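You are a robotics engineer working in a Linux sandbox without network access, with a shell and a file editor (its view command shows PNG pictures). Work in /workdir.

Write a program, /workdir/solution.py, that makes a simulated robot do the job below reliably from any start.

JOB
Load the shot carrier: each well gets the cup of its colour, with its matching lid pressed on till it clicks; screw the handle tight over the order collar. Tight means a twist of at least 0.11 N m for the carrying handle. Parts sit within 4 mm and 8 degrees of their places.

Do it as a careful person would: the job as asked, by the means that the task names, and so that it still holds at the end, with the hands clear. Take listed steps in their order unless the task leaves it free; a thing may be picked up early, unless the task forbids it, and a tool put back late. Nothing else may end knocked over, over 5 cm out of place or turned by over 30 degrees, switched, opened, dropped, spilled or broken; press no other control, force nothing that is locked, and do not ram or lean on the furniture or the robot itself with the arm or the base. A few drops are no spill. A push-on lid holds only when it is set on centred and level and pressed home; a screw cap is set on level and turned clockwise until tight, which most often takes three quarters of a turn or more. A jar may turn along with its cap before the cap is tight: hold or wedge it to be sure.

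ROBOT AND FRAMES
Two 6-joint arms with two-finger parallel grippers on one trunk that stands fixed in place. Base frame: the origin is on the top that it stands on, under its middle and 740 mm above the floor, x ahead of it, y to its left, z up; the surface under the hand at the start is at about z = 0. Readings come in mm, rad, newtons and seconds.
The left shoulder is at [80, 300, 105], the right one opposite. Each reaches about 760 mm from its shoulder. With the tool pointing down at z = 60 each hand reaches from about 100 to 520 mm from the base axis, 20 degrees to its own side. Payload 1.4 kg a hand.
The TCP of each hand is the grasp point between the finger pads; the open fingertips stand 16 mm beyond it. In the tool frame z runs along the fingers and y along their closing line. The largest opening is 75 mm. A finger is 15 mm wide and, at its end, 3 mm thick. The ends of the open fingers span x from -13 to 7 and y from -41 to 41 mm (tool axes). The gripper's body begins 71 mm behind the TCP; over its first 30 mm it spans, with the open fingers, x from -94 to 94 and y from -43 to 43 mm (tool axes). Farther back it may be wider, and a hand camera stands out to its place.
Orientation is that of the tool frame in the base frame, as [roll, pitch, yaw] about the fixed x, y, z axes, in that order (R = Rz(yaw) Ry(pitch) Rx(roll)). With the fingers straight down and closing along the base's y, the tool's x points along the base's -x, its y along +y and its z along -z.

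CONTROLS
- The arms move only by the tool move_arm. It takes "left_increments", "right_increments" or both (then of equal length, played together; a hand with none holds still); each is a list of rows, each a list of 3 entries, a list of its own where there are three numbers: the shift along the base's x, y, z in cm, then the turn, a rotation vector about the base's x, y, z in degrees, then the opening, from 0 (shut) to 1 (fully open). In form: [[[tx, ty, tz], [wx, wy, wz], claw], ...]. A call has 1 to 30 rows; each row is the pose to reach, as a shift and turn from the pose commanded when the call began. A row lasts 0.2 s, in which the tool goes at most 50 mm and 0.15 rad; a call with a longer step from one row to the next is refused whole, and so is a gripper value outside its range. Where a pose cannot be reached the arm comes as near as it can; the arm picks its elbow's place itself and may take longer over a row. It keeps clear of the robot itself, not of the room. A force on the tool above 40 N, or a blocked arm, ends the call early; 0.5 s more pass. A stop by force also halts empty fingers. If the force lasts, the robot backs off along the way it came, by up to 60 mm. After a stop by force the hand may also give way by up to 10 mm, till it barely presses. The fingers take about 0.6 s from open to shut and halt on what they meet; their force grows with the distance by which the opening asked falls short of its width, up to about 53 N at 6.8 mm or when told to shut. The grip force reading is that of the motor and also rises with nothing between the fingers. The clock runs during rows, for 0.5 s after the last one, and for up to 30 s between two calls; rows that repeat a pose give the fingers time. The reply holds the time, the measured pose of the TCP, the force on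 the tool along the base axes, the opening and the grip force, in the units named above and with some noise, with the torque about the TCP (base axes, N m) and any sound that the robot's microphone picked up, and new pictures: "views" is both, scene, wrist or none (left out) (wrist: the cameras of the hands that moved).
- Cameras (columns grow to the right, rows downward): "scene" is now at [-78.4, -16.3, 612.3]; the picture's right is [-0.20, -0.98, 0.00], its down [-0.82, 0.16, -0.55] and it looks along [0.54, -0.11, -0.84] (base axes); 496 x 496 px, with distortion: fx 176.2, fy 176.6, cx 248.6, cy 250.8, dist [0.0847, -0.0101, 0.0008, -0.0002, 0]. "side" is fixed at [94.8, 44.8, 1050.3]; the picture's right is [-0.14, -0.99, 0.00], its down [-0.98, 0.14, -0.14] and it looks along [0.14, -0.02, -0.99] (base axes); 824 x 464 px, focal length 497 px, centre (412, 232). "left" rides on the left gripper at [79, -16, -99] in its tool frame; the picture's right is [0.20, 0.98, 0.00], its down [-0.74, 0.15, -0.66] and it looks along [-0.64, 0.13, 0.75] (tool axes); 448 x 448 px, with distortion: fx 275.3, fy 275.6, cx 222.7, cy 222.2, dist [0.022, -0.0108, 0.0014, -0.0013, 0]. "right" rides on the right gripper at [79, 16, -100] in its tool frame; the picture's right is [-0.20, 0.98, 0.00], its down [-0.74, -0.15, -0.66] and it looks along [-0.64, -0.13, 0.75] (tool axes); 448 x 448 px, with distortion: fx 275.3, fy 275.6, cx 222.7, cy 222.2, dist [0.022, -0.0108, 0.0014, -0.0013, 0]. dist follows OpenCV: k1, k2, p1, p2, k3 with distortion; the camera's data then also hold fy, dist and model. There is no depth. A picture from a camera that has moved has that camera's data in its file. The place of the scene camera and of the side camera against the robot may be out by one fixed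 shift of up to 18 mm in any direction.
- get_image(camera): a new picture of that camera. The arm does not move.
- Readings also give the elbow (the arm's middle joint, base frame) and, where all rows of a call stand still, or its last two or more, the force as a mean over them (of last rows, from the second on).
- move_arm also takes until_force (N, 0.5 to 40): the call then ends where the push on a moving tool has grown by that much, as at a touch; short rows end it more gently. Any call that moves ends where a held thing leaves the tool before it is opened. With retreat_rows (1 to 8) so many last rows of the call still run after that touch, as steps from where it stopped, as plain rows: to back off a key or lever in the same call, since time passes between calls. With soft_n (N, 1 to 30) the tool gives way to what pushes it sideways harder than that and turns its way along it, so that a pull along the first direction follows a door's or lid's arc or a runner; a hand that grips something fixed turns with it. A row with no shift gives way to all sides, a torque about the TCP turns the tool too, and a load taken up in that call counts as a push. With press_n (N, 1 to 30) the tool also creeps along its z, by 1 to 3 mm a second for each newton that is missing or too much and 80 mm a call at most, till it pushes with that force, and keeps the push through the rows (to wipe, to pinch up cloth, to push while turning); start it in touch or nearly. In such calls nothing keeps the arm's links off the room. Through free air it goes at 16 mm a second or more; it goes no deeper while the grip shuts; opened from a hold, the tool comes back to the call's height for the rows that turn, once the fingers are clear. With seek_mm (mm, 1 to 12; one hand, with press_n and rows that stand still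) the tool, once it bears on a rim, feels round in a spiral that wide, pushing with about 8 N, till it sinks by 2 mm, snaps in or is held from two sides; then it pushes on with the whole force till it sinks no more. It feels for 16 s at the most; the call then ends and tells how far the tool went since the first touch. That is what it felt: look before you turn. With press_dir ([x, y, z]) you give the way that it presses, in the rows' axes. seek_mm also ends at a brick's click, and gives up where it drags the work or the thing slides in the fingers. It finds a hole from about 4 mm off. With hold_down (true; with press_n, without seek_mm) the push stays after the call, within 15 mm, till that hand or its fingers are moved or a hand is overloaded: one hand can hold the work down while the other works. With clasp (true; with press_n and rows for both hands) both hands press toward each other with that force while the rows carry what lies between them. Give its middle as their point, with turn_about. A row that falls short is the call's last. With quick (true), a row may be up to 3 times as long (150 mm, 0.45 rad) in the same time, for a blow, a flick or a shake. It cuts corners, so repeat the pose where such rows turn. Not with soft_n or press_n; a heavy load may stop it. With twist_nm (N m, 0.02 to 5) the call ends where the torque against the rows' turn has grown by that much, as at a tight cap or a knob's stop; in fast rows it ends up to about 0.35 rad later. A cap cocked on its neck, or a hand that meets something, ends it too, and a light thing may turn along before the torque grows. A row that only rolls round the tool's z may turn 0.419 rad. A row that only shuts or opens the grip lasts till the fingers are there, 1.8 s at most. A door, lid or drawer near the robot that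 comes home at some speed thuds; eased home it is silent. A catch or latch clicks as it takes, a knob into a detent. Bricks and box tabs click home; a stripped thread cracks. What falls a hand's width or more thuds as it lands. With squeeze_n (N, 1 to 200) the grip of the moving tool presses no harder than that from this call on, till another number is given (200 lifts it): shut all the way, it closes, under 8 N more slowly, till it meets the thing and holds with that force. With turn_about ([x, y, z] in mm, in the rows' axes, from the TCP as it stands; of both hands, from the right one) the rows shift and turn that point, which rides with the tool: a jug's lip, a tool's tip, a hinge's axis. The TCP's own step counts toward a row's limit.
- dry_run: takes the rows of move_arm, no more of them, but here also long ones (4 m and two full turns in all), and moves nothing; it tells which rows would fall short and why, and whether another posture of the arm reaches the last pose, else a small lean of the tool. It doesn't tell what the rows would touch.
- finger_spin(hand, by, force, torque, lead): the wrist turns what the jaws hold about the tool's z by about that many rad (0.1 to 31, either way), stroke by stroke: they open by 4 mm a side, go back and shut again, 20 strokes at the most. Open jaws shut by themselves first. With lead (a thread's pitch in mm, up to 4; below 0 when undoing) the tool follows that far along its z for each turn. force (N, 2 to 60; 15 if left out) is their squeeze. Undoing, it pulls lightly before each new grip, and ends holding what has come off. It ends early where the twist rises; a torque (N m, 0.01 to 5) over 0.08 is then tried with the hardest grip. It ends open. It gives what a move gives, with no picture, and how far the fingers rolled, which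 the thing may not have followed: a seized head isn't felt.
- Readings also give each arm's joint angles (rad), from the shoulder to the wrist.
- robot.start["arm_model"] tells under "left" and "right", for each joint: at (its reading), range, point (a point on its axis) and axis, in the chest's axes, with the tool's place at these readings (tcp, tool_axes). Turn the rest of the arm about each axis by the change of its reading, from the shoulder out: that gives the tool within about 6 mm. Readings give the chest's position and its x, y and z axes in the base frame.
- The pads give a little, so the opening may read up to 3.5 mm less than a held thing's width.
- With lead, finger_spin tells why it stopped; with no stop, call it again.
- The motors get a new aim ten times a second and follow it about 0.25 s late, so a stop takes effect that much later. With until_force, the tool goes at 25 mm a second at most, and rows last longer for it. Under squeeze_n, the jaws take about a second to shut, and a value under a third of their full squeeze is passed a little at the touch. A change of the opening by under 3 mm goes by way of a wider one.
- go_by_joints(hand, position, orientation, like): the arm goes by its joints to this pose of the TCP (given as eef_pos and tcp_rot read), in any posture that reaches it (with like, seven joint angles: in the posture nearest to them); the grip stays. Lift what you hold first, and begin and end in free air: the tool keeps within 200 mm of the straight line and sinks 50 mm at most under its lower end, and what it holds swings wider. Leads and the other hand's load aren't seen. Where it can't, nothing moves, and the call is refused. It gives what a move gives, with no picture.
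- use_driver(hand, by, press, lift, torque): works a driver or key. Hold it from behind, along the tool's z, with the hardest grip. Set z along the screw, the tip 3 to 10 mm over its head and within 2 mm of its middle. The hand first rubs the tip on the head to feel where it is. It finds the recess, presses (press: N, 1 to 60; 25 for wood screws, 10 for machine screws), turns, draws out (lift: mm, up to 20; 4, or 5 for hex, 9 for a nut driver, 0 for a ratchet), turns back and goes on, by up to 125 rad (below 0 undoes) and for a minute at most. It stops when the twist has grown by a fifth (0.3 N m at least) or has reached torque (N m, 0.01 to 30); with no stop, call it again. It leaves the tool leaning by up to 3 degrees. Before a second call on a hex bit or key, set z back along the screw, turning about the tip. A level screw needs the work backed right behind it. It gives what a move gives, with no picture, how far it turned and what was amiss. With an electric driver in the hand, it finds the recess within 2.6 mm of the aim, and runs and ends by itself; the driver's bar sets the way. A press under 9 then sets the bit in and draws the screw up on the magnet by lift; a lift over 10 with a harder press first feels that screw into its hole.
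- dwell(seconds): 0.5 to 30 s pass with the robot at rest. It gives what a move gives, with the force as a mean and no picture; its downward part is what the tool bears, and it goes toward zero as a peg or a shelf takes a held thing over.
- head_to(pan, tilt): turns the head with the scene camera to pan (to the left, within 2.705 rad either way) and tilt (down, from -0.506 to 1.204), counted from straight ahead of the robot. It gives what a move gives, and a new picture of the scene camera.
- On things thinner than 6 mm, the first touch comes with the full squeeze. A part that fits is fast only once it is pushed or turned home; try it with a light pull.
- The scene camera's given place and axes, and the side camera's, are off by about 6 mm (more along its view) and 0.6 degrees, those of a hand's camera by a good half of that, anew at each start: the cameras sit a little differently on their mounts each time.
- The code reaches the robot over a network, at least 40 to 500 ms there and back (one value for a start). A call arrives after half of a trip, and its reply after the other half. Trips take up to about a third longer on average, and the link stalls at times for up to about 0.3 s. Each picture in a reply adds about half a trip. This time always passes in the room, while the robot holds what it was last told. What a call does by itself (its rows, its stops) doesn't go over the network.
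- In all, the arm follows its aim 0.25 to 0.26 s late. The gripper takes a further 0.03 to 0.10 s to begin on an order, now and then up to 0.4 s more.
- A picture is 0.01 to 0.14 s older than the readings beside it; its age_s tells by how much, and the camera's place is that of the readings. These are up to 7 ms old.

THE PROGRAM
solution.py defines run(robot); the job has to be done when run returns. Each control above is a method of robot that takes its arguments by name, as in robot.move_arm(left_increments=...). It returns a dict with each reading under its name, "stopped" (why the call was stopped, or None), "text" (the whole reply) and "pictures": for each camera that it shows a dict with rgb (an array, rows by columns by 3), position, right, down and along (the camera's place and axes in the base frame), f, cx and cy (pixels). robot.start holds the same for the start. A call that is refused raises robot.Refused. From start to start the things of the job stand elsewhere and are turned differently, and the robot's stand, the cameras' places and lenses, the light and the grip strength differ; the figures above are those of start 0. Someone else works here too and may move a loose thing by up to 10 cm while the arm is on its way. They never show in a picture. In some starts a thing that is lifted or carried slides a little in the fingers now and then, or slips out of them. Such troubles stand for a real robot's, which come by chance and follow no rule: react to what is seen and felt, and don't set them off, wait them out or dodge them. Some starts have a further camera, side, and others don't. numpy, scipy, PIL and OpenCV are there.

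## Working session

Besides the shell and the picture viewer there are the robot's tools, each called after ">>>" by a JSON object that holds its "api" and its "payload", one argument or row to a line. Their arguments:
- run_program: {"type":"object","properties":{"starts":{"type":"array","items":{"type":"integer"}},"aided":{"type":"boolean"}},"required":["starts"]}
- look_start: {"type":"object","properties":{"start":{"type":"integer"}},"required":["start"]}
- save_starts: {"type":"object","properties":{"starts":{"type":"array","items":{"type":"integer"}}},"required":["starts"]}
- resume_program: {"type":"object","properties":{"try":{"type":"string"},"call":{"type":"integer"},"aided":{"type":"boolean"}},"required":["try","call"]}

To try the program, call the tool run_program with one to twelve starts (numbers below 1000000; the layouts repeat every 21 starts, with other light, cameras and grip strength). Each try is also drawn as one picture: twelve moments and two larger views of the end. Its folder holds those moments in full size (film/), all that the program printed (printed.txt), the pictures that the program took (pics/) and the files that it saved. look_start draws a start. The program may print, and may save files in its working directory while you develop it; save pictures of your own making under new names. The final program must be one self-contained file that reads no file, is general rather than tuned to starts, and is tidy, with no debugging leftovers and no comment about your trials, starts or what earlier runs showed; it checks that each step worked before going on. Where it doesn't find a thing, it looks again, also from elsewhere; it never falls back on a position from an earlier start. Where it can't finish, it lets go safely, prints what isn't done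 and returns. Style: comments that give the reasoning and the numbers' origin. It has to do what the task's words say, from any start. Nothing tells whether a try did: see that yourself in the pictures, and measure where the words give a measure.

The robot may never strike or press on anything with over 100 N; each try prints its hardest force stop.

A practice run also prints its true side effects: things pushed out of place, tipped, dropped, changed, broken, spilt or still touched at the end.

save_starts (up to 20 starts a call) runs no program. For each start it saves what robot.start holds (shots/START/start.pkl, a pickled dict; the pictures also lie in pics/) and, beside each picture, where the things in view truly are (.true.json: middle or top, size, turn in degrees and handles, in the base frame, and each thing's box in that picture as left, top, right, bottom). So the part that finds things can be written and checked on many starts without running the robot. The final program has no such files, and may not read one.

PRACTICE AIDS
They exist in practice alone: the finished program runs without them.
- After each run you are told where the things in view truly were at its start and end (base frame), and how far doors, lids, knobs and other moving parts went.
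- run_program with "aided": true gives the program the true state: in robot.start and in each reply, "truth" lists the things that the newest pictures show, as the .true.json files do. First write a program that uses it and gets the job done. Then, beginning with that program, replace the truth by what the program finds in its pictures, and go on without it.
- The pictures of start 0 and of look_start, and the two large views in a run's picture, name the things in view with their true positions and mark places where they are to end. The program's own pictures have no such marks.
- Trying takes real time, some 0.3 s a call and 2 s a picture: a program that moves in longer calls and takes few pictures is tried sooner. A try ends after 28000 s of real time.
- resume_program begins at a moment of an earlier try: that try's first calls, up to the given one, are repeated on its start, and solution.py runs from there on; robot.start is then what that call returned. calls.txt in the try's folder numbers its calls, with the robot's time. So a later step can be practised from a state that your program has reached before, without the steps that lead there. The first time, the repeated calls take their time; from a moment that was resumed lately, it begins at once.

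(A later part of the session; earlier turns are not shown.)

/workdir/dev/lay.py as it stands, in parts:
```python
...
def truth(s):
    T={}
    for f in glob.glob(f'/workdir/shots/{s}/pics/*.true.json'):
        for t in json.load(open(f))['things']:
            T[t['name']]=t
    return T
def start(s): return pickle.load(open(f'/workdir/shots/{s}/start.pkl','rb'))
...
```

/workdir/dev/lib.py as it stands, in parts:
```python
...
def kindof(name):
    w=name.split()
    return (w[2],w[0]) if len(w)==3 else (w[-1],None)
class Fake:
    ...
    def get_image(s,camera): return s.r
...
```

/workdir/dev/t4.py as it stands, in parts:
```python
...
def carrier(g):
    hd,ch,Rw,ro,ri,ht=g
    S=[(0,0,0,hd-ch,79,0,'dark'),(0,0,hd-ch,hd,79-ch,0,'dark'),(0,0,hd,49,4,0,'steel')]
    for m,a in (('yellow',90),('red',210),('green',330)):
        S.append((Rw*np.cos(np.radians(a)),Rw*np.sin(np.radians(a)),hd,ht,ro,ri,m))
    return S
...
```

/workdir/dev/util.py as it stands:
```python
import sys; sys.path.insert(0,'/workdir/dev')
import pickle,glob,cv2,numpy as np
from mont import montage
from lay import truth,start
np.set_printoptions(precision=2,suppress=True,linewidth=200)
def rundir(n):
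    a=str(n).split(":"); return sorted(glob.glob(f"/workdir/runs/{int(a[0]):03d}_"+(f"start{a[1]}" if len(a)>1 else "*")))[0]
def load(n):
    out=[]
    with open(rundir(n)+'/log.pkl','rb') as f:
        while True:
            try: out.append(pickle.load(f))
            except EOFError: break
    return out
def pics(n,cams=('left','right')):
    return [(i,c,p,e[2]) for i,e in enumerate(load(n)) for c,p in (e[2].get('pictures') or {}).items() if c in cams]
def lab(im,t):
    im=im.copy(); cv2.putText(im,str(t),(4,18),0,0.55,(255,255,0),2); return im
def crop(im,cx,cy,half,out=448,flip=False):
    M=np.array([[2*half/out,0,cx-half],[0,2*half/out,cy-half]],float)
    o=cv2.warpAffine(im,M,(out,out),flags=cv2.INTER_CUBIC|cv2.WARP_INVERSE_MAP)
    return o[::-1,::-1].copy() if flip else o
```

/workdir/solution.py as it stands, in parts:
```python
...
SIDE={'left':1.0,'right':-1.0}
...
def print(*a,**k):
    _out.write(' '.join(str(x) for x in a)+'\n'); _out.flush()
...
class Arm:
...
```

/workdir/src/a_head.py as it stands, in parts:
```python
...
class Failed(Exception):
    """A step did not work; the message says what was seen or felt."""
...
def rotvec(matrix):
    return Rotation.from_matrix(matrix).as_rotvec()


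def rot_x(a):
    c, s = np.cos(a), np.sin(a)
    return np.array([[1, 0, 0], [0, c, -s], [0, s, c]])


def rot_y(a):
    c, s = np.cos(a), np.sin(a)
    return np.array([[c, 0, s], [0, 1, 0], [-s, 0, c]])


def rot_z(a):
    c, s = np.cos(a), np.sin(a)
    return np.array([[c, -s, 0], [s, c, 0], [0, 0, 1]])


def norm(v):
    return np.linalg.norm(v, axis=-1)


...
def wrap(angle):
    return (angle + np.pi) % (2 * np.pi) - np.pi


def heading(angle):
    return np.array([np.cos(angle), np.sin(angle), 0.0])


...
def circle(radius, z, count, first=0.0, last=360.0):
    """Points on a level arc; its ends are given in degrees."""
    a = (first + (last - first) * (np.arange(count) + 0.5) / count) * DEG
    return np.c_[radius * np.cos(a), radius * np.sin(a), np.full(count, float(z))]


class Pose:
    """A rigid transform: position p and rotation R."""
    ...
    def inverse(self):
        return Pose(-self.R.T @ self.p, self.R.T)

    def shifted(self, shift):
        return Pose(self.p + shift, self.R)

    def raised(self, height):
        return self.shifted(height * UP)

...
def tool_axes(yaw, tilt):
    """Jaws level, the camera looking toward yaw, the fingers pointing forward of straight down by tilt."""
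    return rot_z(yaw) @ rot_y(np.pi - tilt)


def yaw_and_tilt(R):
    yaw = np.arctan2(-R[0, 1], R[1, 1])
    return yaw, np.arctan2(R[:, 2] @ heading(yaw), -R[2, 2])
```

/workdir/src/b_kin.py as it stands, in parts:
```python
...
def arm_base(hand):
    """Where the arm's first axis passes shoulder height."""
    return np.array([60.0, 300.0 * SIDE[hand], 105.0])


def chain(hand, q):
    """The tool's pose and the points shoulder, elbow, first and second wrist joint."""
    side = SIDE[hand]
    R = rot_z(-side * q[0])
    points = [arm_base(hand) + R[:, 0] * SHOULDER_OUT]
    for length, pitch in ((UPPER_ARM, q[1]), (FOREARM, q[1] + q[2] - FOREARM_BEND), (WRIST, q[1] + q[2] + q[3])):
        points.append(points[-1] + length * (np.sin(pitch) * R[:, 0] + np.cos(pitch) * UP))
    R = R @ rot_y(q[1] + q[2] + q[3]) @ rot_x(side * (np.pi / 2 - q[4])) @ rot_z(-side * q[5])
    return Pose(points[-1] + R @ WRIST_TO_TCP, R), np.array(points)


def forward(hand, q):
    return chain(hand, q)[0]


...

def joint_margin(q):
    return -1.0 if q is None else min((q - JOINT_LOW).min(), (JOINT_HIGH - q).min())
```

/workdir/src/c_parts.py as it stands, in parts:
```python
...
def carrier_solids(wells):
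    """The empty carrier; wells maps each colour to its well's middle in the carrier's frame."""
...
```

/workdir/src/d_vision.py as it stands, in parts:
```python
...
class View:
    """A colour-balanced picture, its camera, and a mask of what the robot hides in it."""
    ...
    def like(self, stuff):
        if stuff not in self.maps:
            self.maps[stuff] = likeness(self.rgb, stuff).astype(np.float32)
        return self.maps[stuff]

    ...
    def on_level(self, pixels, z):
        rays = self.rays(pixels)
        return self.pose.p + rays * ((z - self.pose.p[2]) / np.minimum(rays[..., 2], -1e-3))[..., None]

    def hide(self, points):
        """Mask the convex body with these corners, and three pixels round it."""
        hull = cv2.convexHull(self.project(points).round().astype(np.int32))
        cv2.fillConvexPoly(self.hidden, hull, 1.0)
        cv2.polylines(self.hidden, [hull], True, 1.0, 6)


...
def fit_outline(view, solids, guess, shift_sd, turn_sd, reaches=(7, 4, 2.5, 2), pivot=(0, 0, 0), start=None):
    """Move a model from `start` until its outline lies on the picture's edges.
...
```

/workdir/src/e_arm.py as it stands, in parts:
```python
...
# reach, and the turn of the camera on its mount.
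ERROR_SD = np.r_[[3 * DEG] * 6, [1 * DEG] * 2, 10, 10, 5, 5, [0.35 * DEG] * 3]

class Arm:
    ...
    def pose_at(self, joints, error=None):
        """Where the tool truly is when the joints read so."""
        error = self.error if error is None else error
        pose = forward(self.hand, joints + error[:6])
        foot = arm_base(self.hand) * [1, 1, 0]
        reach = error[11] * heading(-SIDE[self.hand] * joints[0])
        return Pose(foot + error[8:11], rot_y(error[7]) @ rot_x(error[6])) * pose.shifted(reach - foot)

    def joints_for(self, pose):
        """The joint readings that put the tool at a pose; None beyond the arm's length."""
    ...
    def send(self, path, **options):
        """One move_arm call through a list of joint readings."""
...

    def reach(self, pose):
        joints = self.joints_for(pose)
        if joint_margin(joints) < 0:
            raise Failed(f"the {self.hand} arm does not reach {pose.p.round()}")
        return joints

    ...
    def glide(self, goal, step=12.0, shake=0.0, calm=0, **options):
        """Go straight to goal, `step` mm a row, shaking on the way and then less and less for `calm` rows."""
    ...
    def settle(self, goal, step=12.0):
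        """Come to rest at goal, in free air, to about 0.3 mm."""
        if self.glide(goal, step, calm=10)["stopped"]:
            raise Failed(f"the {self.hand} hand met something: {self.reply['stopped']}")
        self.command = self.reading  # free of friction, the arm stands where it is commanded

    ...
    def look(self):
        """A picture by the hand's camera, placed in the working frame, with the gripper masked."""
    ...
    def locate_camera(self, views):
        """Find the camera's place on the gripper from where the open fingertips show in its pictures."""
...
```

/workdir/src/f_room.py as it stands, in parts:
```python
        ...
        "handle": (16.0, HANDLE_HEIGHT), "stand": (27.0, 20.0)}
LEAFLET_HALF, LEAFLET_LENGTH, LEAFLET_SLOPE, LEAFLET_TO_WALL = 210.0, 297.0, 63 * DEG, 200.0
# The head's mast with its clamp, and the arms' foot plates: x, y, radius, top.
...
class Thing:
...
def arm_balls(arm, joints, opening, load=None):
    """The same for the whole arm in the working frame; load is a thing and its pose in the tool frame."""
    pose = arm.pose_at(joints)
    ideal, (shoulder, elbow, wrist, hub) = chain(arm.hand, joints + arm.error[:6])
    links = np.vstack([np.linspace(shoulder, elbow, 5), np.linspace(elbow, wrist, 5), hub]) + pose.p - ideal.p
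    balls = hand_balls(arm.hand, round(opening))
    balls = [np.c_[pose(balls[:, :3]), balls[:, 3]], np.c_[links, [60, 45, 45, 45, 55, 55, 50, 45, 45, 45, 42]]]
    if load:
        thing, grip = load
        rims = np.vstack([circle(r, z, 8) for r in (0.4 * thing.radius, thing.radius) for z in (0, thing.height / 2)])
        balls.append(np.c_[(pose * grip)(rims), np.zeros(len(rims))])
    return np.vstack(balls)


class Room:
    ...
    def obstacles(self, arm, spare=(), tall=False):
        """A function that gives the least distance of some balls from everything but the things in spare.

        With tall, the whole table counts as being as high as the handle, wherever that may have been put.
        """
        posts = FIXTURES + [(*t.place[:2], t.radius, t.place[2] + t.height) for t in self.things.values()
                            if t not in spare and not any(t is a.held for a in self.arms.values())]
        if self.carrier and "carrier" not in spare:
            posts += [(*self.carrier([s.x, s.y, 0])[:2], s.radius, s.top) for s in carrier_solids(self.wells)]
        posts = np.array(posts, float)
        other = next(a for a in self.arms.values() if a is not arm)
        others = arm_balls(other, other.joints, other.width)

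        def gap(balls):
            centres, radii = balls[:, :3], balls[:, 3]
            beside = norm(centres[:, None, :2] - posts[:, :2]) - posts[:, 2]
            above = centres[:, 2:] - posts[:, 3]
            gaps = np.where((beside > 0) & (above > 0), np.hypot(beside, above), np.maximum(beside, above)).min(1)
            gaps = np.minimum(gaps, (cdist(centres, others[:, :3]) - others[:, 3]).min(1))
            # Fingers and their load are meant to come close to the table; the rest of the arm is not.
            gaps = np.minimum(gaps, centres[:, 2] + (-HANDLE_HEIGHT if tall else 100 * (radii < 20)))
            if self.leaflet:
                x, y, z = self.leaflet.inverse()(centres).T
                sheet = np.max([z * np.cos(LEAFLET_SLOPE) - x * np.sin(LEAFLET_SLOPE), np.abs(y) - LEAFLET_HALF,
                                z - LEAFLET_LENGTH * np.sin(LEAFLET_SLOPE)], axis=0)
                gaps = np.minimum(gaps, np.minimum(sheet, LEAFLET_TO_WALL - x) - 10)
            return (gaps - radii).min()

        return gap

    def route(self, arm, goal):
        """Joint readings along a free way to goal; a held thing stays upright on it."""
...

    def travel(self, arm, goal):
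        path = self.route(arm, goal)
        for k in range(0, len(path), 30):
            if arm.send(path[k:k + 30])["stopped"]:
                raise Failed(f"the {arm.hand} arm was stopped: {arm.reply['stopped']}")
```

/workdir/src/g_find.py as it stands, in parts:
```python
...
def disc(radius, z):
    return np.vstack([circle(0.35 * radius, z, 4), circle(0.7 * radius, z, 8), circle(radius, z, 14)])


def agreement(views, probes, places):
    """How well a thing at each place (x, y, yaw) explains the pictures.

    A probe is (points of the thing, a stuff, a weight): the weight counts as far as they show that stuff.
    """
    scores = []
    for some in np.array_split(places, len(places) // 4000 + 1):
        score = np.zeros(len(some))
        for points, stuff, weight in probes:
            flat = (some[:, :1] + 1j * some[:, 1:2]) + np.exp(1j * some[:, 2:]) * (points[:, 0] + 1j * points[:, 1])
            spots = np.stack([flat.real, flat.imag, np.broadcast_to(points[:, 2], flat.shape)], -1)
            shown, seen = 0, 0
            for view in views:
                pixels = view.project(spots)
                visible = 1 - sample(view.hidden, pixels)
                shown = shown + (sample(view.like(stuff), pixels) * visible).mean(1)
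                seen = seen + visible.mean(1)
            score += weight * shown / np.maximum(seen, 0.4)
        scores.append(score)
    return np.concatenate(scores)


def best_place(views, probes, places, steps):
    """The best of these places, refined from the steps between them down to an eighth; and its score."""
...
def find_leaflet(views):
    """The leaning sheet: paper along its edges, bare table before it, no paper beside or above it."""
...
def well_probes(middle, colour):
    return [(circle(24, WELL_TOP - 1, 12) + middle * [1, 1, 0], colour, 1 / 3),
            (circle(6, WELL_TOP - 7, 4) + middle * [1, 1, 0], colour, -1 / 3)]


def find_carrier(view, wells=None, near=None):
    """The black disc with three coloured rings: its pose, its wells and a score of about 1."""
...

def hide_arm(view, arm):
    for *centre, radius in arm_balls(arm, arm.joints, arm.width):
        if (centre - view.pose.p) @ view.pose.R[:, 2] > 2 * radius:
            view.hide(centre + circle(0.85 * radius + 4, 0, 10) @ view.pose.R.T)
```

View /workdir/out/m.png

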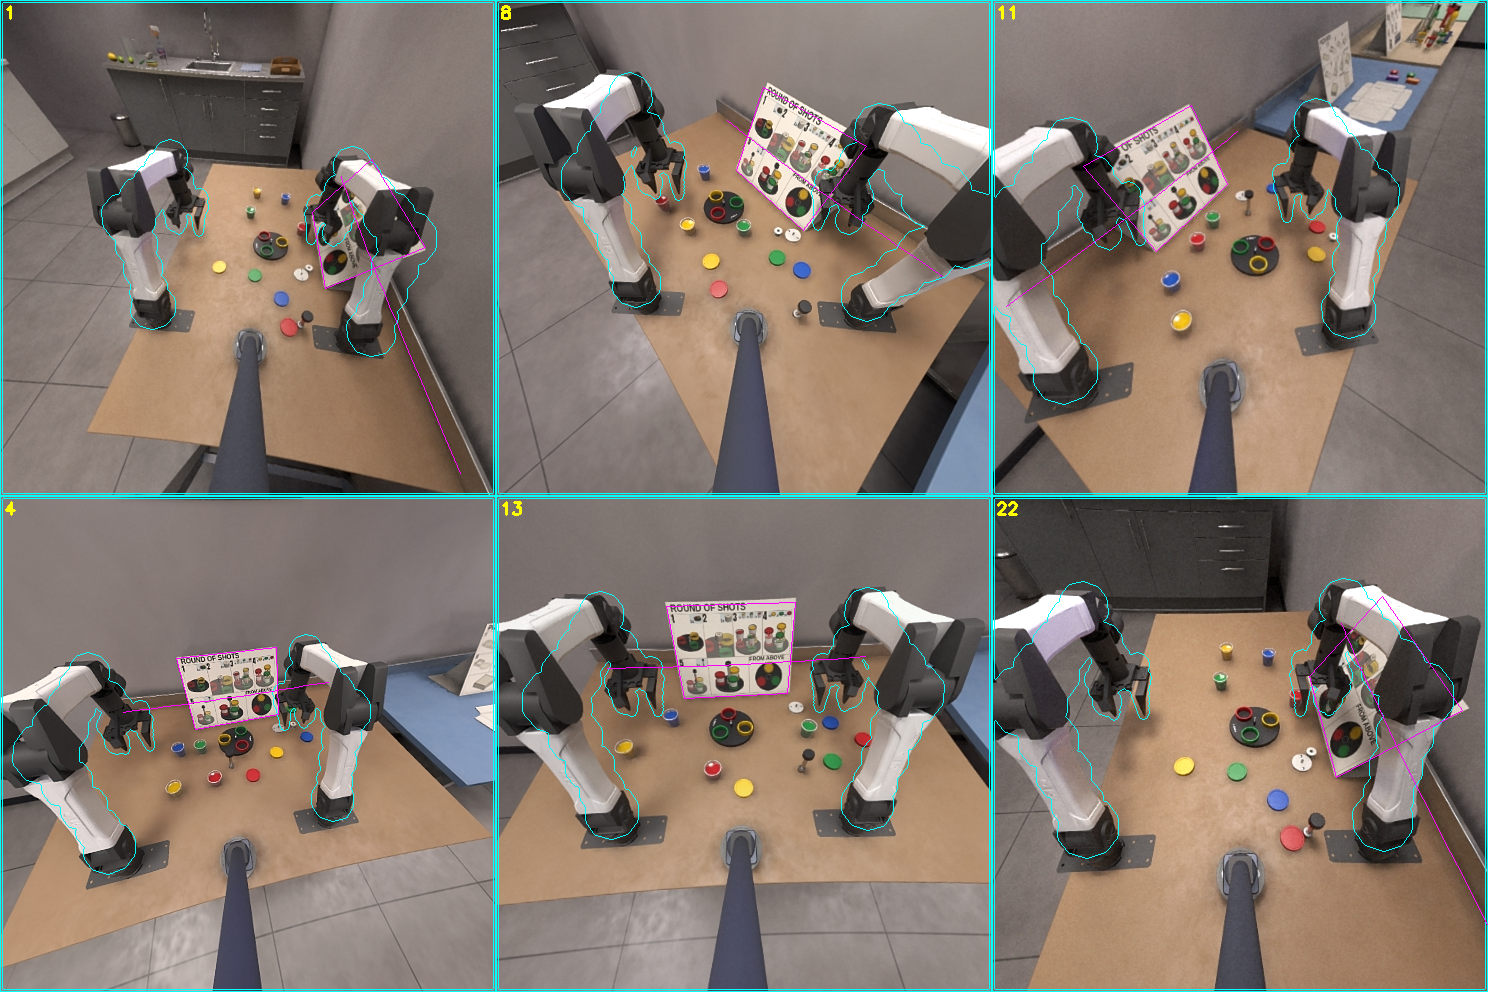

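```bash
cd /workdir && cat > dev/ed.py <<'E'
import glob
def sub(name,old,new,count=1):
    p=glob.glob(f'/workdir/src/{name}*.py')[0]; s=open(p).read()
    assert s.count(old)>=1,('missing',name,old)
    assert count!=1 or s.count(old)==1,('many',name,old)
    open(p,'w').write(s.replace(old,new))
def between(name,a,b,new):
    p=glob.glob(f'/workdir/src/{name}*.py')[0]; s=open(p).read()
    i=s.index(a); j=s.index(b,i+1) if b else len(s)
    open(p,'w').write(s[:i]+new+s[j:])
E
cd dev && python3 - <<'E'
from ed import *
between('b_','def chain','def forward','''def chain(hand, q):
    """The tool's pose and the points shoulder, elbow, the forearm's corner, first and second wrist joint."""
    side = SIDE[hand]
    R = rot_z(-side * q[0])
    points = [arm_base(hand) + R[:, 0] * SHOULDER_OUT]
    for length, pitch in ((UPPER_ARM, q[1]), (FOREARM * np.sin(FOREARM_BEND), q[1] + q[2] - np.pi / 2),
                          (FOREARM * np.cos(FOREARM_BEND), q[1] + q[2]), (WRIST, q[1] + q[2] + q[3])):
        points.append(points[-1] + length * (np.sin(pitch) * R[:, 0] + np.cos(pitch) * UP))
    R = R @ rot_y(q[1] + q[2] + q[3]) @ rot_x(side * (np.pi / 2 - q[4])) @ rot_z(-side * q[5])
    return Pose(points[-1] + R @ WRIST_TO_TCP, R), np.array(points)


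''')
between('b_','def joint_margin',None,'''def joint_margin(q):
    """Distance from the nearest joint limit; the last 10 mm of the arm's length count as 0.05 rad."""
    if q is None:
        return -1.0
    return min((q - JOINT_LOW).min(), (JOINT_HIGH - q).min(), 0.32 * (q[2] - FOREARM_BEND) * abs(q[2] - FOREARM_BEND))


''')
sub('f_','''    ideal, (shoulder, elbow, wrist, hub) = chain(arm.hand, joints + arm.error[:6])
    links = np.vstack([np.linspace(shoulder, elbow, 5), np.linspace(elbow, wrist, 5), hub]) + pose.p - ideal.p''','''    ideal, (shoulder, elbow, corner, wrist, hub) = chain(arm.hand, joints + arm.error[:6])
    links = np.vstack([np.linspace(shoulder, elbow, 6), np.linspace(corner, wrist, 6), hub]) + pose.p - ideal.p''')
sub('f_','[60, 45, 45, 45, 55, 55, 50, 45, 45, 45, 42]','[55, 42, 42, 42, 45, 52, 52, 45, 40, 40, 40, 42, 40]')
sub('f_','''        posts = FIXTURES + [(*t.place[:2], t.radius, t.place[2] + t.height) for t in self.things.values()
                            if t not in spare and not any(t is a.held for a in self.arms.values())]''','''        posts = list(FIXTURES + np.r_[(arm.pose.p - arm.reading.p)[:2], 0, 0])
        posts += [(*t.place[:2], t.radius, t.place[2] + t.height) for t in self.things.values()
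                  if t not in spare and not any(t is a.held for a in self.arms.values())]''')
sub('f_','63 * DEG, 200.0','63 * DEG, 210.0')
sub('e_','10, 10, 5, 5,','20, 20, 5, 5,')
sub('g_','circle(24, WELL_TOP - 1, 12)','circle(24, WELL_TOP - 7, 12)')
sub('g_','np.maximum(seen, 0.4)','(np.maximum(seen, 0.35) + 0.1)')
sub('g_','def hide_arm','''def part_probes(thing):
    """The top of a part shows its stuff, and what lies round it does not."""
    stuff, z, inner, outer = {"cup": (thing.colour, DRINK_LEVEL, 19, 28), "lid": (thing.colour, LID_HEIGHT - 4, 25, 34),
                              "collar": ("white", COLLAR_HEIGHT - 2, 11, 21), "stand": ("white", 4, 24, 32),
                              "handle": ("black", HANDLE_HEIGHT - 8, 14, 27)}[thing.kind]
    return [(disc(inner, z), stuff, 1), (circle(outer, z, 16), stuff, -0.8), (circle(outer + 8, z, 12), "table", 0.2)]


def find_part(views, thing, allowed):
    """The best place for a part among those that show its stuff and pass the test `allowed`; and its score."""
    probes = part_probes(thing)
    top, stuff, _ = probes[0]
    spots = np.vstack([view.on_level(2 * np.argwhere((view.like(stuff) - view.hidden)[::2, ::2] > 0.6)[:, ::-1], top[0, 2])
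                       for view in views])
    places = np.unique((spots * [1, 1, 0] / 7).round(), axis=0) * 7
    places = places[allowed(places)]
    return best_place(views, probes, places, (7, 7, 0)) if len(places) else (thing.place, 0.0)


def hide_part(view, thing, pose):
    for s in thing.solids:
        view.hide(pose(np.vstack([circle(s.radius + 1, z, 16) for z in (s.bottom, s.top)])))


def hide_arm''')
E
cd .. && cat > src/h_survey.py <<'E'
# ---------------------------------------------------------------------------- looking round

class Survey(Room):
    """Fills the room with what the cameras show, and keeps it up to date."""

    def __init__(self, robot):
        super().__init__({hand: Arm(robot, hand) for hand in SIDE})
        self.robot = robot
        self.sightings = {hand: [] for hand in SIDE}

    def other(self, arm):
        return next(a for a in self.arms.values() if a is not arm)

    def bearing(self, arm, place):
        x, y, _ = place - arm_base(arm.hand)
        return np.arctan2(y, x)

    def go_to_first(self, arm, poses, margin=25):
        """Travel to the first of these poses that is within reach and well above everything."""
        gap = self.obstacles(arm, tall=True)
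        for pose in poses:
            joints = arm.joints_for(pose)
            if joint_margin(joints) > 0.06 and gap(arm_balls(arm, joints, WIDE)) > margin:
                try:
                    path = self.route(arm, pose)
                except Failed:
                    continue
                arm.follow(path)
                return pose
        return None

    def park(self, arm):
        """Fold the arm up, as far to its own side as the wall lets it."""
        foot = arm_base(arm.hand) * [1, 1, 0]
        poses = [Pose(foot + radius * heading(bearing) + 200 * UP, tool_axes(bearing, 5 * DEG))
                 for bearing in SIDE[arm.hand] * DEG * np.array([30, 15, 0, -15, -30, -45]) for radius in (200, 160)]
        if min(norm(pose.p - arm.pose.p) for pose in poses) > 12:
            self.go_to_first(arm, poses)

    def scene_view(self):
        view = View(self.robot.get_image(camera="scene")["pictures"]["scene"])
        for arm in self.arms.values():
            hide_arm(view, arm)
        return view

    def view_poses(self, arm, place, turn, tilt, height=150):
        """Poses from which the camera has a place in the clear half of its picture, the nearest to the wish first."""
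        for less, more, higher in sorted(itertools.product((0, 0.3, 0.6, 1), range(0, 41, 8), (0, 40, 90)),
                                         key=lambda c: 40 * c[0] + c[1] + c[2] / 3):
            lean = (tilt + more) * DEG
            if lean < 52 * DEG:
                axes = tool_axes(self.bearing(arm, place) + (1 - less) * turn * DEG, lean)
                eye = axes @ arm.mount.p + height * UP + higher * UP
                ray = axes @ rot_y(-21 * DEG) @ UP
                yield Pose(place * [1, 1, 0] - (eye - ray * (eye[2] - DECK) / ray[2]) * [1, 1, 0] + (height + higher) * UP, axes)

    def look_at(self, arm, place, turn=0, tilt=0):
        pose = self.go_to_first(arm, self.view_poses(arm, place, turn, tilt))
        if pose is None:
            return None
        arm.settle(pose)
        return arm.look()

    def calibrate(self, arm):
        """Look at the carrier in postures that differ in every joint, and fit the arm's errors to that."""
        views, seen = [], []
        solids = carrier_solids(self.wells)
        for turn, tilt in ((0, 12), (45, 0), (50, 28), (0, 34), (-50, 28), (-45, 0), (0, -8)):
            view = self.look_at(arm, self.carrier.p, turn, tilt)
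            if view is None:
                continue
            views.append(view)
            rough = find_carrier(view, self.wells, self.carrier.p)[0]
            fit = fit_outline(view, solids, rough, 30, 5 * DEG, (9, 6, 4, 3, 2, 2))
            log("calibration view", arm.hand, turn, tilt, fit.share, fit.count, (fit.pose.p - self.carrier.p).round(1))  # DEV
            if fit.share > 0.6 and fit.count > 150:
                seen.append((view.joints, self.carrier, view.pose.inverse() * fit.pose))
                arm.calibrate(seen)
        if len(seen) < 3:
            raise Failed(f"the {arm.hand} camera does not see the carrier well")
        arm.locate_camera(views)
        left_over = arm.calibrate(seen)
        log("calibrated", arm.hand, left_over.round(1), (arm.error / ERROR_SD).round(2))  # DEV
        self.sightings[arm.hand] = seen
        for view in views:
            view.pose = arm.pose_at(view.joints) * arm.mount
        return views

    def sweep(self, arm):
        """Pictures of the table all round an arm."""
        foot = arm_base(arm.hand) * [1, 1, 0]
        views = []
        for bearing in SIDE[arm.hand] * DEG * np.array([-65, -35, -5, 25]):
            pose = self.go_to_first(arm, [Pose(foot + radius * heading(bearing) + height * UP, tool_axes(bearing, 5 * DEG))
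                                          for radius, height in ((215, 200), (170, 240))])
            if pose:
                views.append(arm.look())
        return views

    def is_open_table(self, places, thing):
        """Which of these places a thing could stand at."""
        x, y, _ = self.leaflet.inverse()(places).T
        free = (x < LEAFLET_TO_WALL) & ((x < 0) | (np.abs(y) > LEAFLET_HALF))
        free &= np.min([norm((places - arm_base(hand))[:, :2]) for hand in SIDE], axis=0) < 880
        free &= norm(places - self.carrier.p) > 70 + thing.radius
        for t in self.things.values():
            if t is not thing:
                free &= norm((places - t.place)[:, :2]) > 0.7 * (t.radius + thing.radius)
        return free

    def identify(self, views, wanted):
        """Enter the wanted things that the views show, the surest first; return the others."""
        for view in views:
            view.hide(self.carrier(np.vstack([circle(79, z, 24) for z in (0, WELL_TOP)])))
        found = {t: find_part(views, t, lambda places: self.is_open_table(places, t)) for t in wanted}
        while found:
            thing = max(found, key=lambda t: found[t][1])
            if found[thing][1] < 0.55:
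                break
            thing.place, score = found.pop(thing)
            log("found", thing.name, thing.place.round(), round(score, 2))  # DEV
            self.things[thing.name] = thing
            # What it explains in the pictures must not be taken for another thing as well.
            for view in views:
                hide_part(view, thing, Pose(thing.place))
            for t in found:
                if t.solids[0].stuff == thing.solids[0].stuff:
                    found[t] = find_part(views, t, lambda places: self.is_open_table(places, t))
        log("not found", {t.name: f for t, f in found.items()})  # DEV
        return list(found)

    def look_round(self):
        for arm in self.arms.values():
            arm.glide(arm.pose.raised(165 - arm.pose.p[2]).shifted([-15, 0, 0]))
        scene = self.scene_view()
        self.leaflet, _ = find_leaflet([scene])
        self.carrier, self.wells, _ = find_carrier(scene)
        for arm in self.arms.values():
            self.park(arm)
        views = []
        for arm in self.arms.values():
            views += self.calibrate(arm) + self.sweep(arm)
            self.park(arm)
        wanted = [Thing(kind, colour, np.zeros(3)) for kind in ("cup", "lid") for colour in COLOURS]
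        wanted += [Thing(kind, None, np.zeros(3)) for kind in ("collar", "handle", "stand")]
        keep("survey", views=views, job=self)  # DEV
        self.identify(views, wanted)


E
cat > src/z_run.py <<'E'
def run(robot):
    robot = Rec(robot)  # DEV
    job = Survey(robot)
    job.look_round()
E
cd dev && python3 - <<'E'
from ed import *
between('f_','    def travel',None,'''    def travel(self, arm, goal):
        arm.follow(self.route(arm, goal))


''')
sub('e_','    def reach(self','''    def follow(self, path):
        for k in range(0, len(path), 30):
            if self.send(path[k:k + 30])["stopped"]:
                raise Failed(f"the {self.hand} arm was stopped: {self.reply['stopped']}")

    def reach(self''')
E
cat > rec.py <<'E'
import pickle, time as _time, types as _types, traceback as _tb, builtins as _b
np.set_printoptions(precision=2,suppress=True,linewidth=200)
_R=[None]
class Rec:
    """records every call (development only)"""
    def __init__(s,robot):
        s._r=robot; s.start=robot.start; s.Refused=robot.Refused; s.n=0; s.t=0; s.truth={}; _R[0]=s
        s._f=open('log.pkl','wb'); s._put(('start',{},robot.start,None)); s.tag=None
    def _put(s,x):
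        r=dict(x[2])
        if x[0]!='start': r['pictures']={c:{k:(cv2.imencode('.jpg',v,[1,97])[1] if k=='rgb' else v) for k,v in p.items()} for c,p in (r.get('pictures') or {}).items()}
        pickle.dump((x[0],x[1],r,x[3]),s._f); s._f.flush()
    def __getattr__(s,name):
        fn=getattr(s._r,name)
        def call(**kw):
            r=fn(**kw); s.n+=1; s.t=r.get('t',s.t); s._put((name,kw,r,s.tag))
            for t in r.get('truth') or []: s.truth[t['name']]=t
            odd={k:v for k,v in r.items() if v and not any(w in k for w in ('text','eef_pos','tcp_rot','_force','wrist_torque','grip_width','joint','elbow','chest','head pan','truth','pictures','mean force','stops so far')) and k!='t'}
            if odd: log('   !',name,odd)
            return r
        return call
_out=[None]
def log(*a):
    if _R[0] is None: return _b.print(*a)
    if _out[0] is None: _out[0]=open('out.txt','w')
    _out[0].write(f'[{_R[0].n} {_R[0].t:.0f}s] '+' '.join(f'{x:.2f}' if isinstance(x,(float,np.floating)) else str(x) for x in a)+'\n'); _out[0].flush()
def _plain(x):
    if isinstance(x,Pose): return ('Pose',x.p,x.R)
    if isinstance(x,View): return ('View',{k:(cv2.imencode('.png',(v*0.6).clip(0,255).round().astype(np.uint8))[1] if k=='rgb' else np.packbits(v>0.5) if k=='hidden' else _plain(v)) for k,v in vars(x).items() if k!='maps'})
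    if isinstance(x,(Arm,Thing,Room)): return ('Obj',type(x).__name__,{k:_plain(v) for k,v in vars(x).items() if k!='robot'})
    if isinstance(x,dict): return {k:_plain(v) for k,v in x.items()}
    if isinstance(x,Solid): return ('Solid',tuple(x))
    if isinstance(x,(list,tuple,set)): return [_plain(v) for v in x]
    return x
def keep(tag,**kw):
    if _R[0] is not None:
        with open('keep.pkl','ab') as f: pickle.dump((tag,_R[0].n,_plain(kw)),f)
def true_rel(name):
    T=_R[0].truth; w=name.split(); k=[n for n in T if all(x in n.split() for x in w)]
    if not k or 'shot carrier' not in T: return None
    t,c=T[k[0]],T['shot carrier']
    return dict(at=t['centre'][:2],z=t['foot_top_z'],tilt=t['tilt'],yaw=t['yaw'],carrier=c['centre'][:2]+[c['yaw']])
E
cat > build.py <<'E'
import glob,sys,re
src=''.join(open(f).read() for f in sorted(glob.glob('/workdir/src/*.py')))
if 'final' in sys.argv:
    src=''.join(l for l in src.splitlines(True) if not l.rstrip().endswith('# DEV')).rstrip()+'\n'
else:
    src+='\n'+open('/workdir/dev/rec.py').read()
    for f in sys.argv[1:]: src+='\n'+open('/workdir/dev/'+f).read()
compile(src,'s','exec'); open('/workdir/solution.py','w').write(src); print(len(src.splitlines()),'lines')
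E
cat >> lib.py <<'E'
exec(open('/workdir/dev/rec.py').read())
def _un(x):
    if isinstance(x,tuple):
        if x[0]=='Pose': return Pose(x[1],x[2])
        if x[0]=='Solid': return Solid(*x[1])
        if x[0]=='View':
            v=View.__new__(View); vars(v).update({k:_un(w) for k,w in x[1].items()}); v.rgb=cv2.imdecode(v.rgb,1).astype(np.float32)/np.float32(0.6); v.hidden=np.unpackbits(v.hidden).reshape(v.rgb.shape[:2]).astype(np.float32); v.maps={}; return v
        if x[0]=='Obj':
            c=globals()[x[1]]; o=c.__new__(c); vars(o).update(_un(x[2])); return o
    if isinstance(x,dict): return {k:_un(v) for k,v in x.items()}
    if isinstance(x,list): return [_un(v) for v in x]
    return x
def kept(run,tags=None,lo=0,hi=1e9):
    out=[]
    with open(rundir(run)+'/keep.pkl','rb') as f:
        while True:
            try: tag,n,kw=pickle.load(f)
            except EOFError: break
            if (tags is None or tag in tags) and lo<=n<=hi: out.append(_types.SimpleNamespace(tag=tag,n=n,**_un(kw)))
    return out
E
python3 build.py; df -h /workdir | tail -1; du -sh ../runs
```

```text
1046 lines
/dev/vda        252G  1.9G   80G   3% /
322M	../runs
```

>>> {"api": "run_program", "payload": {
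  "starts": [0,1,14],
  "aided": true
}}

```text
start 0: the program crashed; ended at 0 s after 0 calls; force stops 0; side effects: none; picture: runs/008_start0/film.png
truly, at the start (base frame, mm): shot carrier middle [400.0, -102.0, 25.0], turned -70.0 degrees; green shot cup middle [301.0, 46.0, 26.0], turned 18.0 degrees; yellow shot cup middle [203.0, 221.0, 26.0], turned -10.0 degrees; red shot cup middle [218.0, -145.0, 26.0], turned 55.0 degrees; order collar middle [402.0, -263.0, 10.0], turned -35.0 degrees; green shot lid middle [426.0, -465.0, 6.0], turned -27.0 degrees; yellow shot lid middle [207.0, 45.0, 6.0], turned -46.0 degrees; red shot lid middle [588.0, -286.0, 6.0], turned 3.0 degrees; carrying handle middle [248.0, -291.0, 52.0], turned 93.0 degrees; blue shot cup middle [420.0, 230.0, 26.0], turned -90.0 degrees; blue shot lid middle [400.0, -330.0, 6.0], turned -90.0 degrees; leaflet middle [644.0, 41.0, 133.0], turned -91.0 degrees
truly, at the end (base frame, mm): shot carrier middle [400.0, -102.0, 25.0], turned -70.0 degrees; green shot cup middle [301.0, 46.0, 26.0], turned 18.0 degrees; yellow shot cup middle [203.0, 221.0, 26.0], turned -10.0 degrees; red shot cup middle [218.0, -145.0, 26.0], turned 55.0 degrees; order collar middle [402.0, -263.0, 10.0], turned -35.0 degrees; green shot lid middle [426.0, -465.0, 6.0], turned -27.0 degrees; yellow shot lid middle [207.0, 45.0, 6.0], turned -46.0 degrees; red shot lid middle [588.0, -286.0, 6.0], turned 3.0 degrees; carrying handle middle [248.0, -291.0, 52.0], turned 93.0 degrees; blue shot cup middle [420.0, 230.0, 26.0], turned -90.0 degrees; blue shot lid middle [400.0, -330.0, 6.0], turned -90.0 degrees; leaflet middle [644.0, 41.0, 133.0], turned -91.0 degrees
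Traceback (most recent call last):
  File "solution.py", line 1003, in run
    job.look_round()
    ~~~~~~~~~~~~~~^^
  File "solution.py", line 984, in look_round
    arm.glide(arm.pose.raised(165 - arm.pose.p[2]).shifted([-15, 0, 0]))
    ~~~~~~~~~^^^^^^^^^^^^^^^^^^^^^^^^^^^^^^^^^^^^^^^^^^^^^^^^^^^^^^^^^^^
  File "solution.py", line 513, in glide
    path = [self.reach(start.toward(goal, (k + 1) / count)) for k in range(count)]
            ~~~~~~~~~~^^^^^^^^^^^^^^^^^^^^^^^^^^^^^^^^^^^^^
  File "solution.py", line 500, in reach
    raise Failed(f"the {self.hand} arm does not reach {pose.p.round()}")
<run_path>.Failed: the left arm does not reach [384. 297. 165.]

start 1: the program crashed; ended at 0 s after 0 calls; force stops 0; side effects: none; picture: runs/008_start1/film.png
truly, at the start (base frame, mm): shot carrier middle [415.0, -53.0, 25.0], turned -169.0 degrees; green shot cup middle [600.0, 57.0, 26.0], turned -107.0 degrees; yellow shot cup middle [767.0, 37.0, 26.0], turned -104.0 degrees; red shot cup middle [511.0, -194.0, 26.0], turned -122.0 degrees; order collar middle [309.0, -210.0, 10.0], turned 114.0 degrees; green shot lid middle [255.0, 5.0, 6.0], turned -146.0 degrees; yellow shot lid middle [276.0, 154.0, 6.0], turned -166.0 degrees; red shot lid middle [76.0, -123.0, 6.0], turned -44.0 degrees; carrying handle middle [87.0, -160.0, 52.0], turned 127.0 degrees; leaflet middle [444.0, -357.0, 133.0], turned -180.0 degrees; blue shot lid middle [170.0, -100.0, 6.0], turned 180.0 degrees; blue shot cup middle [730.0, -120.0, 26.0], turned 180.0 degrees
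truly, at the end (base frame, mm): shot carrier middle [415.0, -53.0, 25.0], turned -169.0 degrees; green shot cup middle [600.0, 57.0, 26.0], turned -107.0 degrees; yellow shot cup middle [767.0, 37.0, 26.0], turned -104.0 degrees; red shot cup middle [511.0, -194.0, 26.0], turned -122.0 degrees; order collar middle [309.0, -210.0, 10.0], turned 114.0 degrees; green shot lid middle [255.0, 5.0, 6.0], turned -146.0 degrees; yellow shot lid middle [276.0, 154.0, 6.0], turned -166.0 degrees; red shot lid middle [76.0, -123.0, 6.0], turned -44.0 degrees; carrying handle middle [87.0, -160.0, 52.0], turned 127.0 degrees; leaflet middle [444.0, -357.0, 133.0], turned -180.0 degrees; blue shot lid middle [170.0, -100.0, 6.0], turned 180.0 degrees; blue shot cup middle [730.0, -120.0, 26.0], turned 180.0 degrees
Traceback (most recent call last):
  File "solution.py", line 1003, in run
    job.look_round()
    ~~~~~~~~~~~~~~^^
  File "solution.py", line 984, in look_round
    arm.glide(arm.pose.raised(165 - arm.pose.p[2]).shifted([-15, 0, 0]))
    ~~~~~~~~~^^^^^^^^^^^^^^^^^^^^^^^^^^^^^^^^^^^^^^^^^^^^^^^^^^^^^^^^^^^
  File "solution.py", line 513, in glide
    path = [self.reach(start.toward(goal, (k + 1) / count)) for k in range(count)]
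            ~~~~~~~~~~^^^^^^^^^^^^^^^^^^^^^^^^^^^^^^^^^^^^^
  File "solution.py", line 500, in reach
    raise Failed(f"the {self.hand} arm does not reach {pose.p.round()}")
<run_path>.Failed: the left arm does not reach [381. 296. 154.]

start 14: the program crashed; ended at 0 s after 0 calls; force stops 0; side effects: none; picture: runs/008_start14/film.png
truly, at the start (base frame, mm): shot carrier middle [455.0, -6.0, 25.0], turned 5.0 degrees; green shot cup middle [217.0, -61.0, 26.0], turned -24.0 degrees; yellow shot cup middle [200.0, 232.0, 26.0], turned 21.0 degrees; red shot cup middle [202.0, 65.0, 26.0], turned 62.0 degrees; order collar middle [307.0, -26.0, 10.0], turned -6.0 degrees; green shot lid middle [310.0, 168.0, 6.0], turned -31.0 degrees; yellow shot lid middle [304.0, -160.0, 6.0], turned 93.0 degrees; red shot lid middle [241.0, -283.0, 6.0], turned -160.0 degrees; carrying handle middle [398.0, -175.0, 52.0], turned -138.0 degrees; blue shot cup middle [420.0, 280.0, 26.0], turned -90.0 degrees; blue shot lid middle [400.0, -280.0, 6.0], turned -90.0 degrees; leaflet middle [659.0, 10.0, 133.0], turned -90.0 degrees
truly, at the end (base frame, mm): shot carrier middle [455.0, -6.0, 25.0], turned 5.0 degrees; green shot cup middle [217.0, -61.0, 26.0], turned -24.0 degrees; yellow shot cup middle [200.0, 232.0, 26.0], turned 21.0 degrees; red shot cup middle [202.0, 65.0, 26.0], turned 62.0 degrees; order collar middle [307.0, -26.0, 10.0], turned -6.0 degrees; green shot lid middle [310.0, 168.0, 6.0], turned -31.0 degrees; yellow shot lid middle [304.0, -160.0, 6.0], turned 93.0 degrees; red shot lid middle [241.0, -283.0, 6.0], turned -160.0 degrees; carrying handle middle [398.0, -175.0, 52.0], turned -138.0 degrees; blue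 shot cup middle [420.0, 280.0, 26.0], turned -90.0 degrees; blue shot lid middle [400.0, -280.0, 6.0], turned -90.0 degrees; leaflet middle [659.0, 10.0, 133.0], turned -90.0 degrees
Traceback (most recent call last):
  File "solution.py", line 1003, in run
    job.look_round()
    ~~~~~~~~~~~~~~^^
  File "solution.py", line 984, in look_round
    arm.glide(arm.pose.raised(165 - arm.pose.p[2]).shifted([-15, 0, 0]))
    ~~~~~~~~~^^^^^^^^^^^^^^^^^^^^^^^^^^^^^^^^^^^^^^^^^^^^^^^^^^^^^^^^^^^
  File "solution.py", line 513, in glide
    path = [self.reach(start.toward(goal, (k + 1) / count)) for k in range(count)]
            ~~~~~~~~~~^^^^^^^^^^^^^^^^^^^^^^^^^^^^^^^^^^^^^
  File "solution.py", line 500, in reach
    raise Failed(f"the {self.hand} arm does not reach {pose.p.round()}")
<run_path>.Failed: the left arm does not reach [380. 296. 154.]
```

```bash
cd /workdir/dev && python3 - <<'E'
from ed import *
sub('h_','''            arm.glide(arm.pose.raised(165 - arm.pose.p[2]).shifted([-15, 0, 0]))
''','''            self.rise(arm)
''')
sub('h_','''    def park(self''','''    def rise(self, arm):
        """Straight up until the fingers are above everything, leaning the hand as far as that takes."""
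        for lean in range(0, 50, 5):
            pose = Pose([*arm.pose.p[:2], 155], arm.pose.R @ rot_y(-lean * DEG))
            if joint_margin(arm.joints_for(pose)) > 0.1:
                arm.glide(pose)
                return

    def park(self''')
E
cat >> rec.py <<'E'
if 'run' in globals():
    _run=run
    def run(robot):
        try: _run(robot)
        except Exception as e: log(_tb.format_exc()); _b.print('CRASH',repr(e))
E
cat > mock.py <<'E'
from lib import *
import time
class Mock:
    Refused=ValueError
    def __init__(s,n):
        s.start=start(n); s.r=dict(s.start); s.rows=0
    def move_arm(s,**kw):
        s.r=dict(s.r); s.r['stopped']=None
        for h in SIDE:
            if h+'_increments' in kw:
                rows=kw[h+'_increments']; assert 1<=len(rows)<=30; s.rows+=len(rows)
                pp,pR=np.zeros(3),np.eye(3)
                for p,w,c in rows:
                    R=rot(np.array(w)*DEG); assert norm(np.array(p)-pp)<5 and norm(rotvec(R@pR.T))<0.15,(p,pp,norm(rotvec(R@pR.T))); pp,pR=np.array(p),R
                s.r[h+'_eef_pos']=np.array(s.r[h+'_eef_pos'])+10*pp; s.r[h+'_tcp_rot']=Rotation.from_matrix(pR@Rotation.from_euler('xyz',s.r[h+'_tcp_rot']).as_matrix()).as_euler('xyz'); s.r[h+'_grip_width']=75*c
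        return s.r
    def get_image(s,camera): return s.r
def world(n,cls=None,things=True):
    job=(cls or Survey)(Mock(n)); T=truth(n); l=T['leaflet']; ly=np.radians(l['yaw']+90)
    job.leaflet=Pose(np.r_[l['centre'][:2],0]-96.5*heading(ly),rot_z(ly)); c=T['shot carrier']; job.carrier=Pose(np.r_[c['centre'][:2],0],rot_z(np.radians(c['yaw']+90)))
    job.wells={c:WELL_CIRCLE*heading(a*DEG)+DECK*UP for c,a in (('yellow',0),('red',120),('green',240))}
    for a in job.arms.values(): job.rise(a)
    for a in job.arms.values(): job.park(a)
    if things:
        for k,t in T.items():
            if k not in('leaflet','shot carrier'):
                th=Thing(*kindof(k),np.r_[t['centre'][:2],0]); job.things[th.name]=th
    return job
def desc(a,P=None):
    P=P or a.pose; y,t=yaw_and_tilt(P.R); d=P.p-arm_base(a.hand); b=np.arctan2(d[1],d[0])
    return f'b{b/DEG:.0f} r{norm(d[:2]):.0f} z{P.p[2]:.0f} y{wrap(y-b)/DEG:.0f} t{t/DEG:.0f}'
E
cat > t16.py <<'E'
from mock import *
for n in range(21):
    t=time.time(); job=world(n,things=False)
    for a in job.arms.values():
        o=[desc(a)]
        for turn,tilt in ((0, 12), (45, 0), (50, 28), (0, 34), (-50, 28), (-45, 0), (0, -8)):
            v=job.look_at(a,job.carrier.p,turn,tilt); o.append(desc(a).split(' ',2)[2] if v else '-')
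        o.append(len(job.sweep(a))); job.park(a); o.append(desc(a).split()[0])
        if n in (0,1,8,11,14,18,9) or '-' in o: print(n,a.hand[0],*o,job.robot.rows,'%.1fs'%(time.time()-t),sep='|')
E
python3 t16.py
```

```text
0|l|b-1 r339 z155 y1 t9|-|-|-|-|-|-|-|0|b-1|8|0.1s
0|r|b1 r339 z155 y-1 t8|-|-|-|-|-|-|-|0|b1|8|0.2s
1|l|b-1 r333 z155 y1 t8|-|-|-|-|-|-|-|0|b-1|8|0.1s
1|r|b14 r339 z155 y-14 t9|-|-|-|-|-|-|-|0|b14|8|0.2s
2|l|b-1 r338 z155 y1 t9|-|-|-|-|-|-|-|0|b-1|8|0.1s
2|r|b1 r338 z155 y-1 t8|-|-|-|-|-|-|-|0|b1|8|0.2s
3|l|b-1 r338 z155 y1 t9|-|-|-|-|-|-|-|0|b-1|8|0.1s
3|r|b1 r339 z155 y0 t8|-|-|-|-|-|-|-|0|b1|8|0.2s
4|l|b-1 r337 z155 y1 t9|-|-|-|-|-|-|-|0|b-1|7|0.1s
4|r|b1 r335 z155 y-1 t8|-|-|-|-|-|-|-|0|b1|7|0.2s
5|l|b-1 r338 z155 y1 t9|-|-|-|-|-|-|-|0|b-1|8|0.1s
5|r|b1 r338 z155 y-1 t8|-|-|-|-|-|-|-|0|b1|8|0.2s
6|l|b-1 r332 z155 y1 t8|-|-|-|-|-|-|-|0|b-1|8|0.1s
6|r|b1 r339 z155 y-0 t9|-|-|-|-|-|-|-|0|b1|8|0.2s
7|l|b-1 r338 z155 y1 t9|-|-|-|-|-|-|-|0|b-1|8|0.1s
7|r|b1 r340 z155 y-1 t9|-|-|-|-|-|-|-|0|b1|8|0.1s
8|l|b-1 r339 z155 y1 t9|-|-|-|-|-|-|-|0|b-1|6|0.1s
8|r|b13 r246 z155 y-14 t4|-|-|-|-|-|-|-|0|b13|6|0.2s
9|l|b-1 r340 z155 y1 t9|-|-|-|-|-|-|-|0|b-1|8|0.1s
9|r|b1 r338 z155 y-1 t8|-|-|-|-|-|-|-|0|b1|8|0.2s
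10|l|b-1 r339 z155 y1 t9|-|-|-|-|-|-|-|0|b-1|7|0.1s
10|r|b1 r339 z155 y-1 t8|-|-|-|-|-|-|-|0|b1|7|0.2s
11|l|b-14 r338 z155 y14 t9|-|-|-|-|-|-|-|0|b-14|7|0.1s
11|r|b1 r339 z155 y-1 t8|-|-|-|-|-|-|-|0|b1|7|0.2s
12|l|b-1 r338 z155 y1 t9|-|-|-|-|-|-|-|0|b-1|8|0.1s
12|r|b1 r340 z155 y-1 t9|-|-|-|-|-|-|-|0|b1|8|0.2s
13|l|b-1 r337 z155 y1 t9|-|-|-|-|-|-|-|0|b-1|8|0.1s
13|r|b1 r338 z155 y-1 t8|-|-|-|-|-|-|-|0|b1|8|0.2s
14|l|b-1 r332 z155 y1 t8|-|-|-|-|-|-|-|0|b-1|8|0.1s
14|r|b1 r341 z155 y-1 t9|-|-|-|-|-|-|-|0|b1|8|0.2s
15|l|b-1 r339 z155 y1 t9|-|-|-|-|-|-|-|0|b-1|7|0.1s
15|r|b1 r339 z155 y-1 t8|-|-|-|-|-|-|-|0|b1|7|0.2s
16|l|b-1 r338 z155 y1 t9|-|-|-|-|-|-|-|0|b-1|7|0.1s
16|r|b1 r338 z155 y-1 t8|-|-|-|-|-|-|-|0|b1|7|0.2s
17|l|b-1 r337 z155 y1 t9|-|-|-|-|-|-|-|0|b-1|8|0.1s
17|r|b1 r339 z155 y-1 t8|-|-|-|-|-|-|-|0|b1|8|0.2s
18|l|b-0 r340 z155 y1 t9|-|-|-|-|-|-|-|0|b-0|7|0.1s
18|r|b1 r339 z155 y-1 t8|-|-|-|-|-|-|-|0|b1|7|0.1s
19|l|b-1 r336 z155 y1 t8|-|-|-|-|-|-|-|0|b-1|7|0.1s
19|r|b1 r338 z155 y-1 t8|-|-|-|-|-|-|-|0|b1|7|0.2s
20|l|b-1 r339 z155 y1 t9|-|-|-|-|-|-|-|0|b-1|7|0.1s
20|r|b1 r337 z155 y-1 t8|-|-|-|-|-|-|-|0|b1|7|0.2s
```

```bash
cd /workdir/dev && python3 - <<'E'
from ed import *
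sub('f_','np.vstack([np.linspace(shoulder, elbow, 6), np.linspace(corner, wrist, 6), hub])','np.vstack([hub, np.linspace(wrist, corner, 6), np.linspace(elbow, shoulder, 6)])')
sub('f_','[55, 42, 42, 42, 45, 52, 52, 45, 40, 40, 40, 42, 40]','[40, 42, 40, 40, 40, 45, 52, 52, 45, 42, 42, 42, 55]')
sub('f_','''            centres, radii = balls[:, :3], balls[:, 3]
''','''            centres, radii = balls[:-2, :3], balls[:-2, 3]  # the last two are the shoulder, which stays put
''')
sub('f_','''            # Fingers and their load''','''            gaps[:-11] = np.minimum(gaps[:-11], norm(centres[:-11, :2] - balls[-1, :2]) - 45 + 99 * (centres[:-11, 2] > 200))
            # Fingers and their load''')
E
python3 t16.py
```

```text
0|l|b-1 r339 z155 y1 t9|z150 y-2 t20|z150 y51 t24|z150 y58 t28|z150 y-2 t34|z150 y-64 t36|z150 y-56 t32|z150 y-2 t24|0|b-48|191|0.2sTraceback (most recent call last):
  File "/workdir/dev/t16.py", line 7, in <module>
    v=job.look_at(a,job.carrier.p,turn,tilt); o.append(desc(a).split(' ',2)[2] if v else '-')
  File "src", line 917, in look_at
  File "src", line 876, in go_to_first
  File "src", line 727, in route
  File "src", line 710, in detours
  File "numpy/random/_generator.pyx", line 1098, in numpy.random._generator.Generator.uniform
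  File "numpy/random/_common.pyx", line 635, in numpy.random._common.cont
  File "numpy/random/_common.pyx", line 433, in numpy.random._common.check_constraint
ValueError: high - low < 0
```

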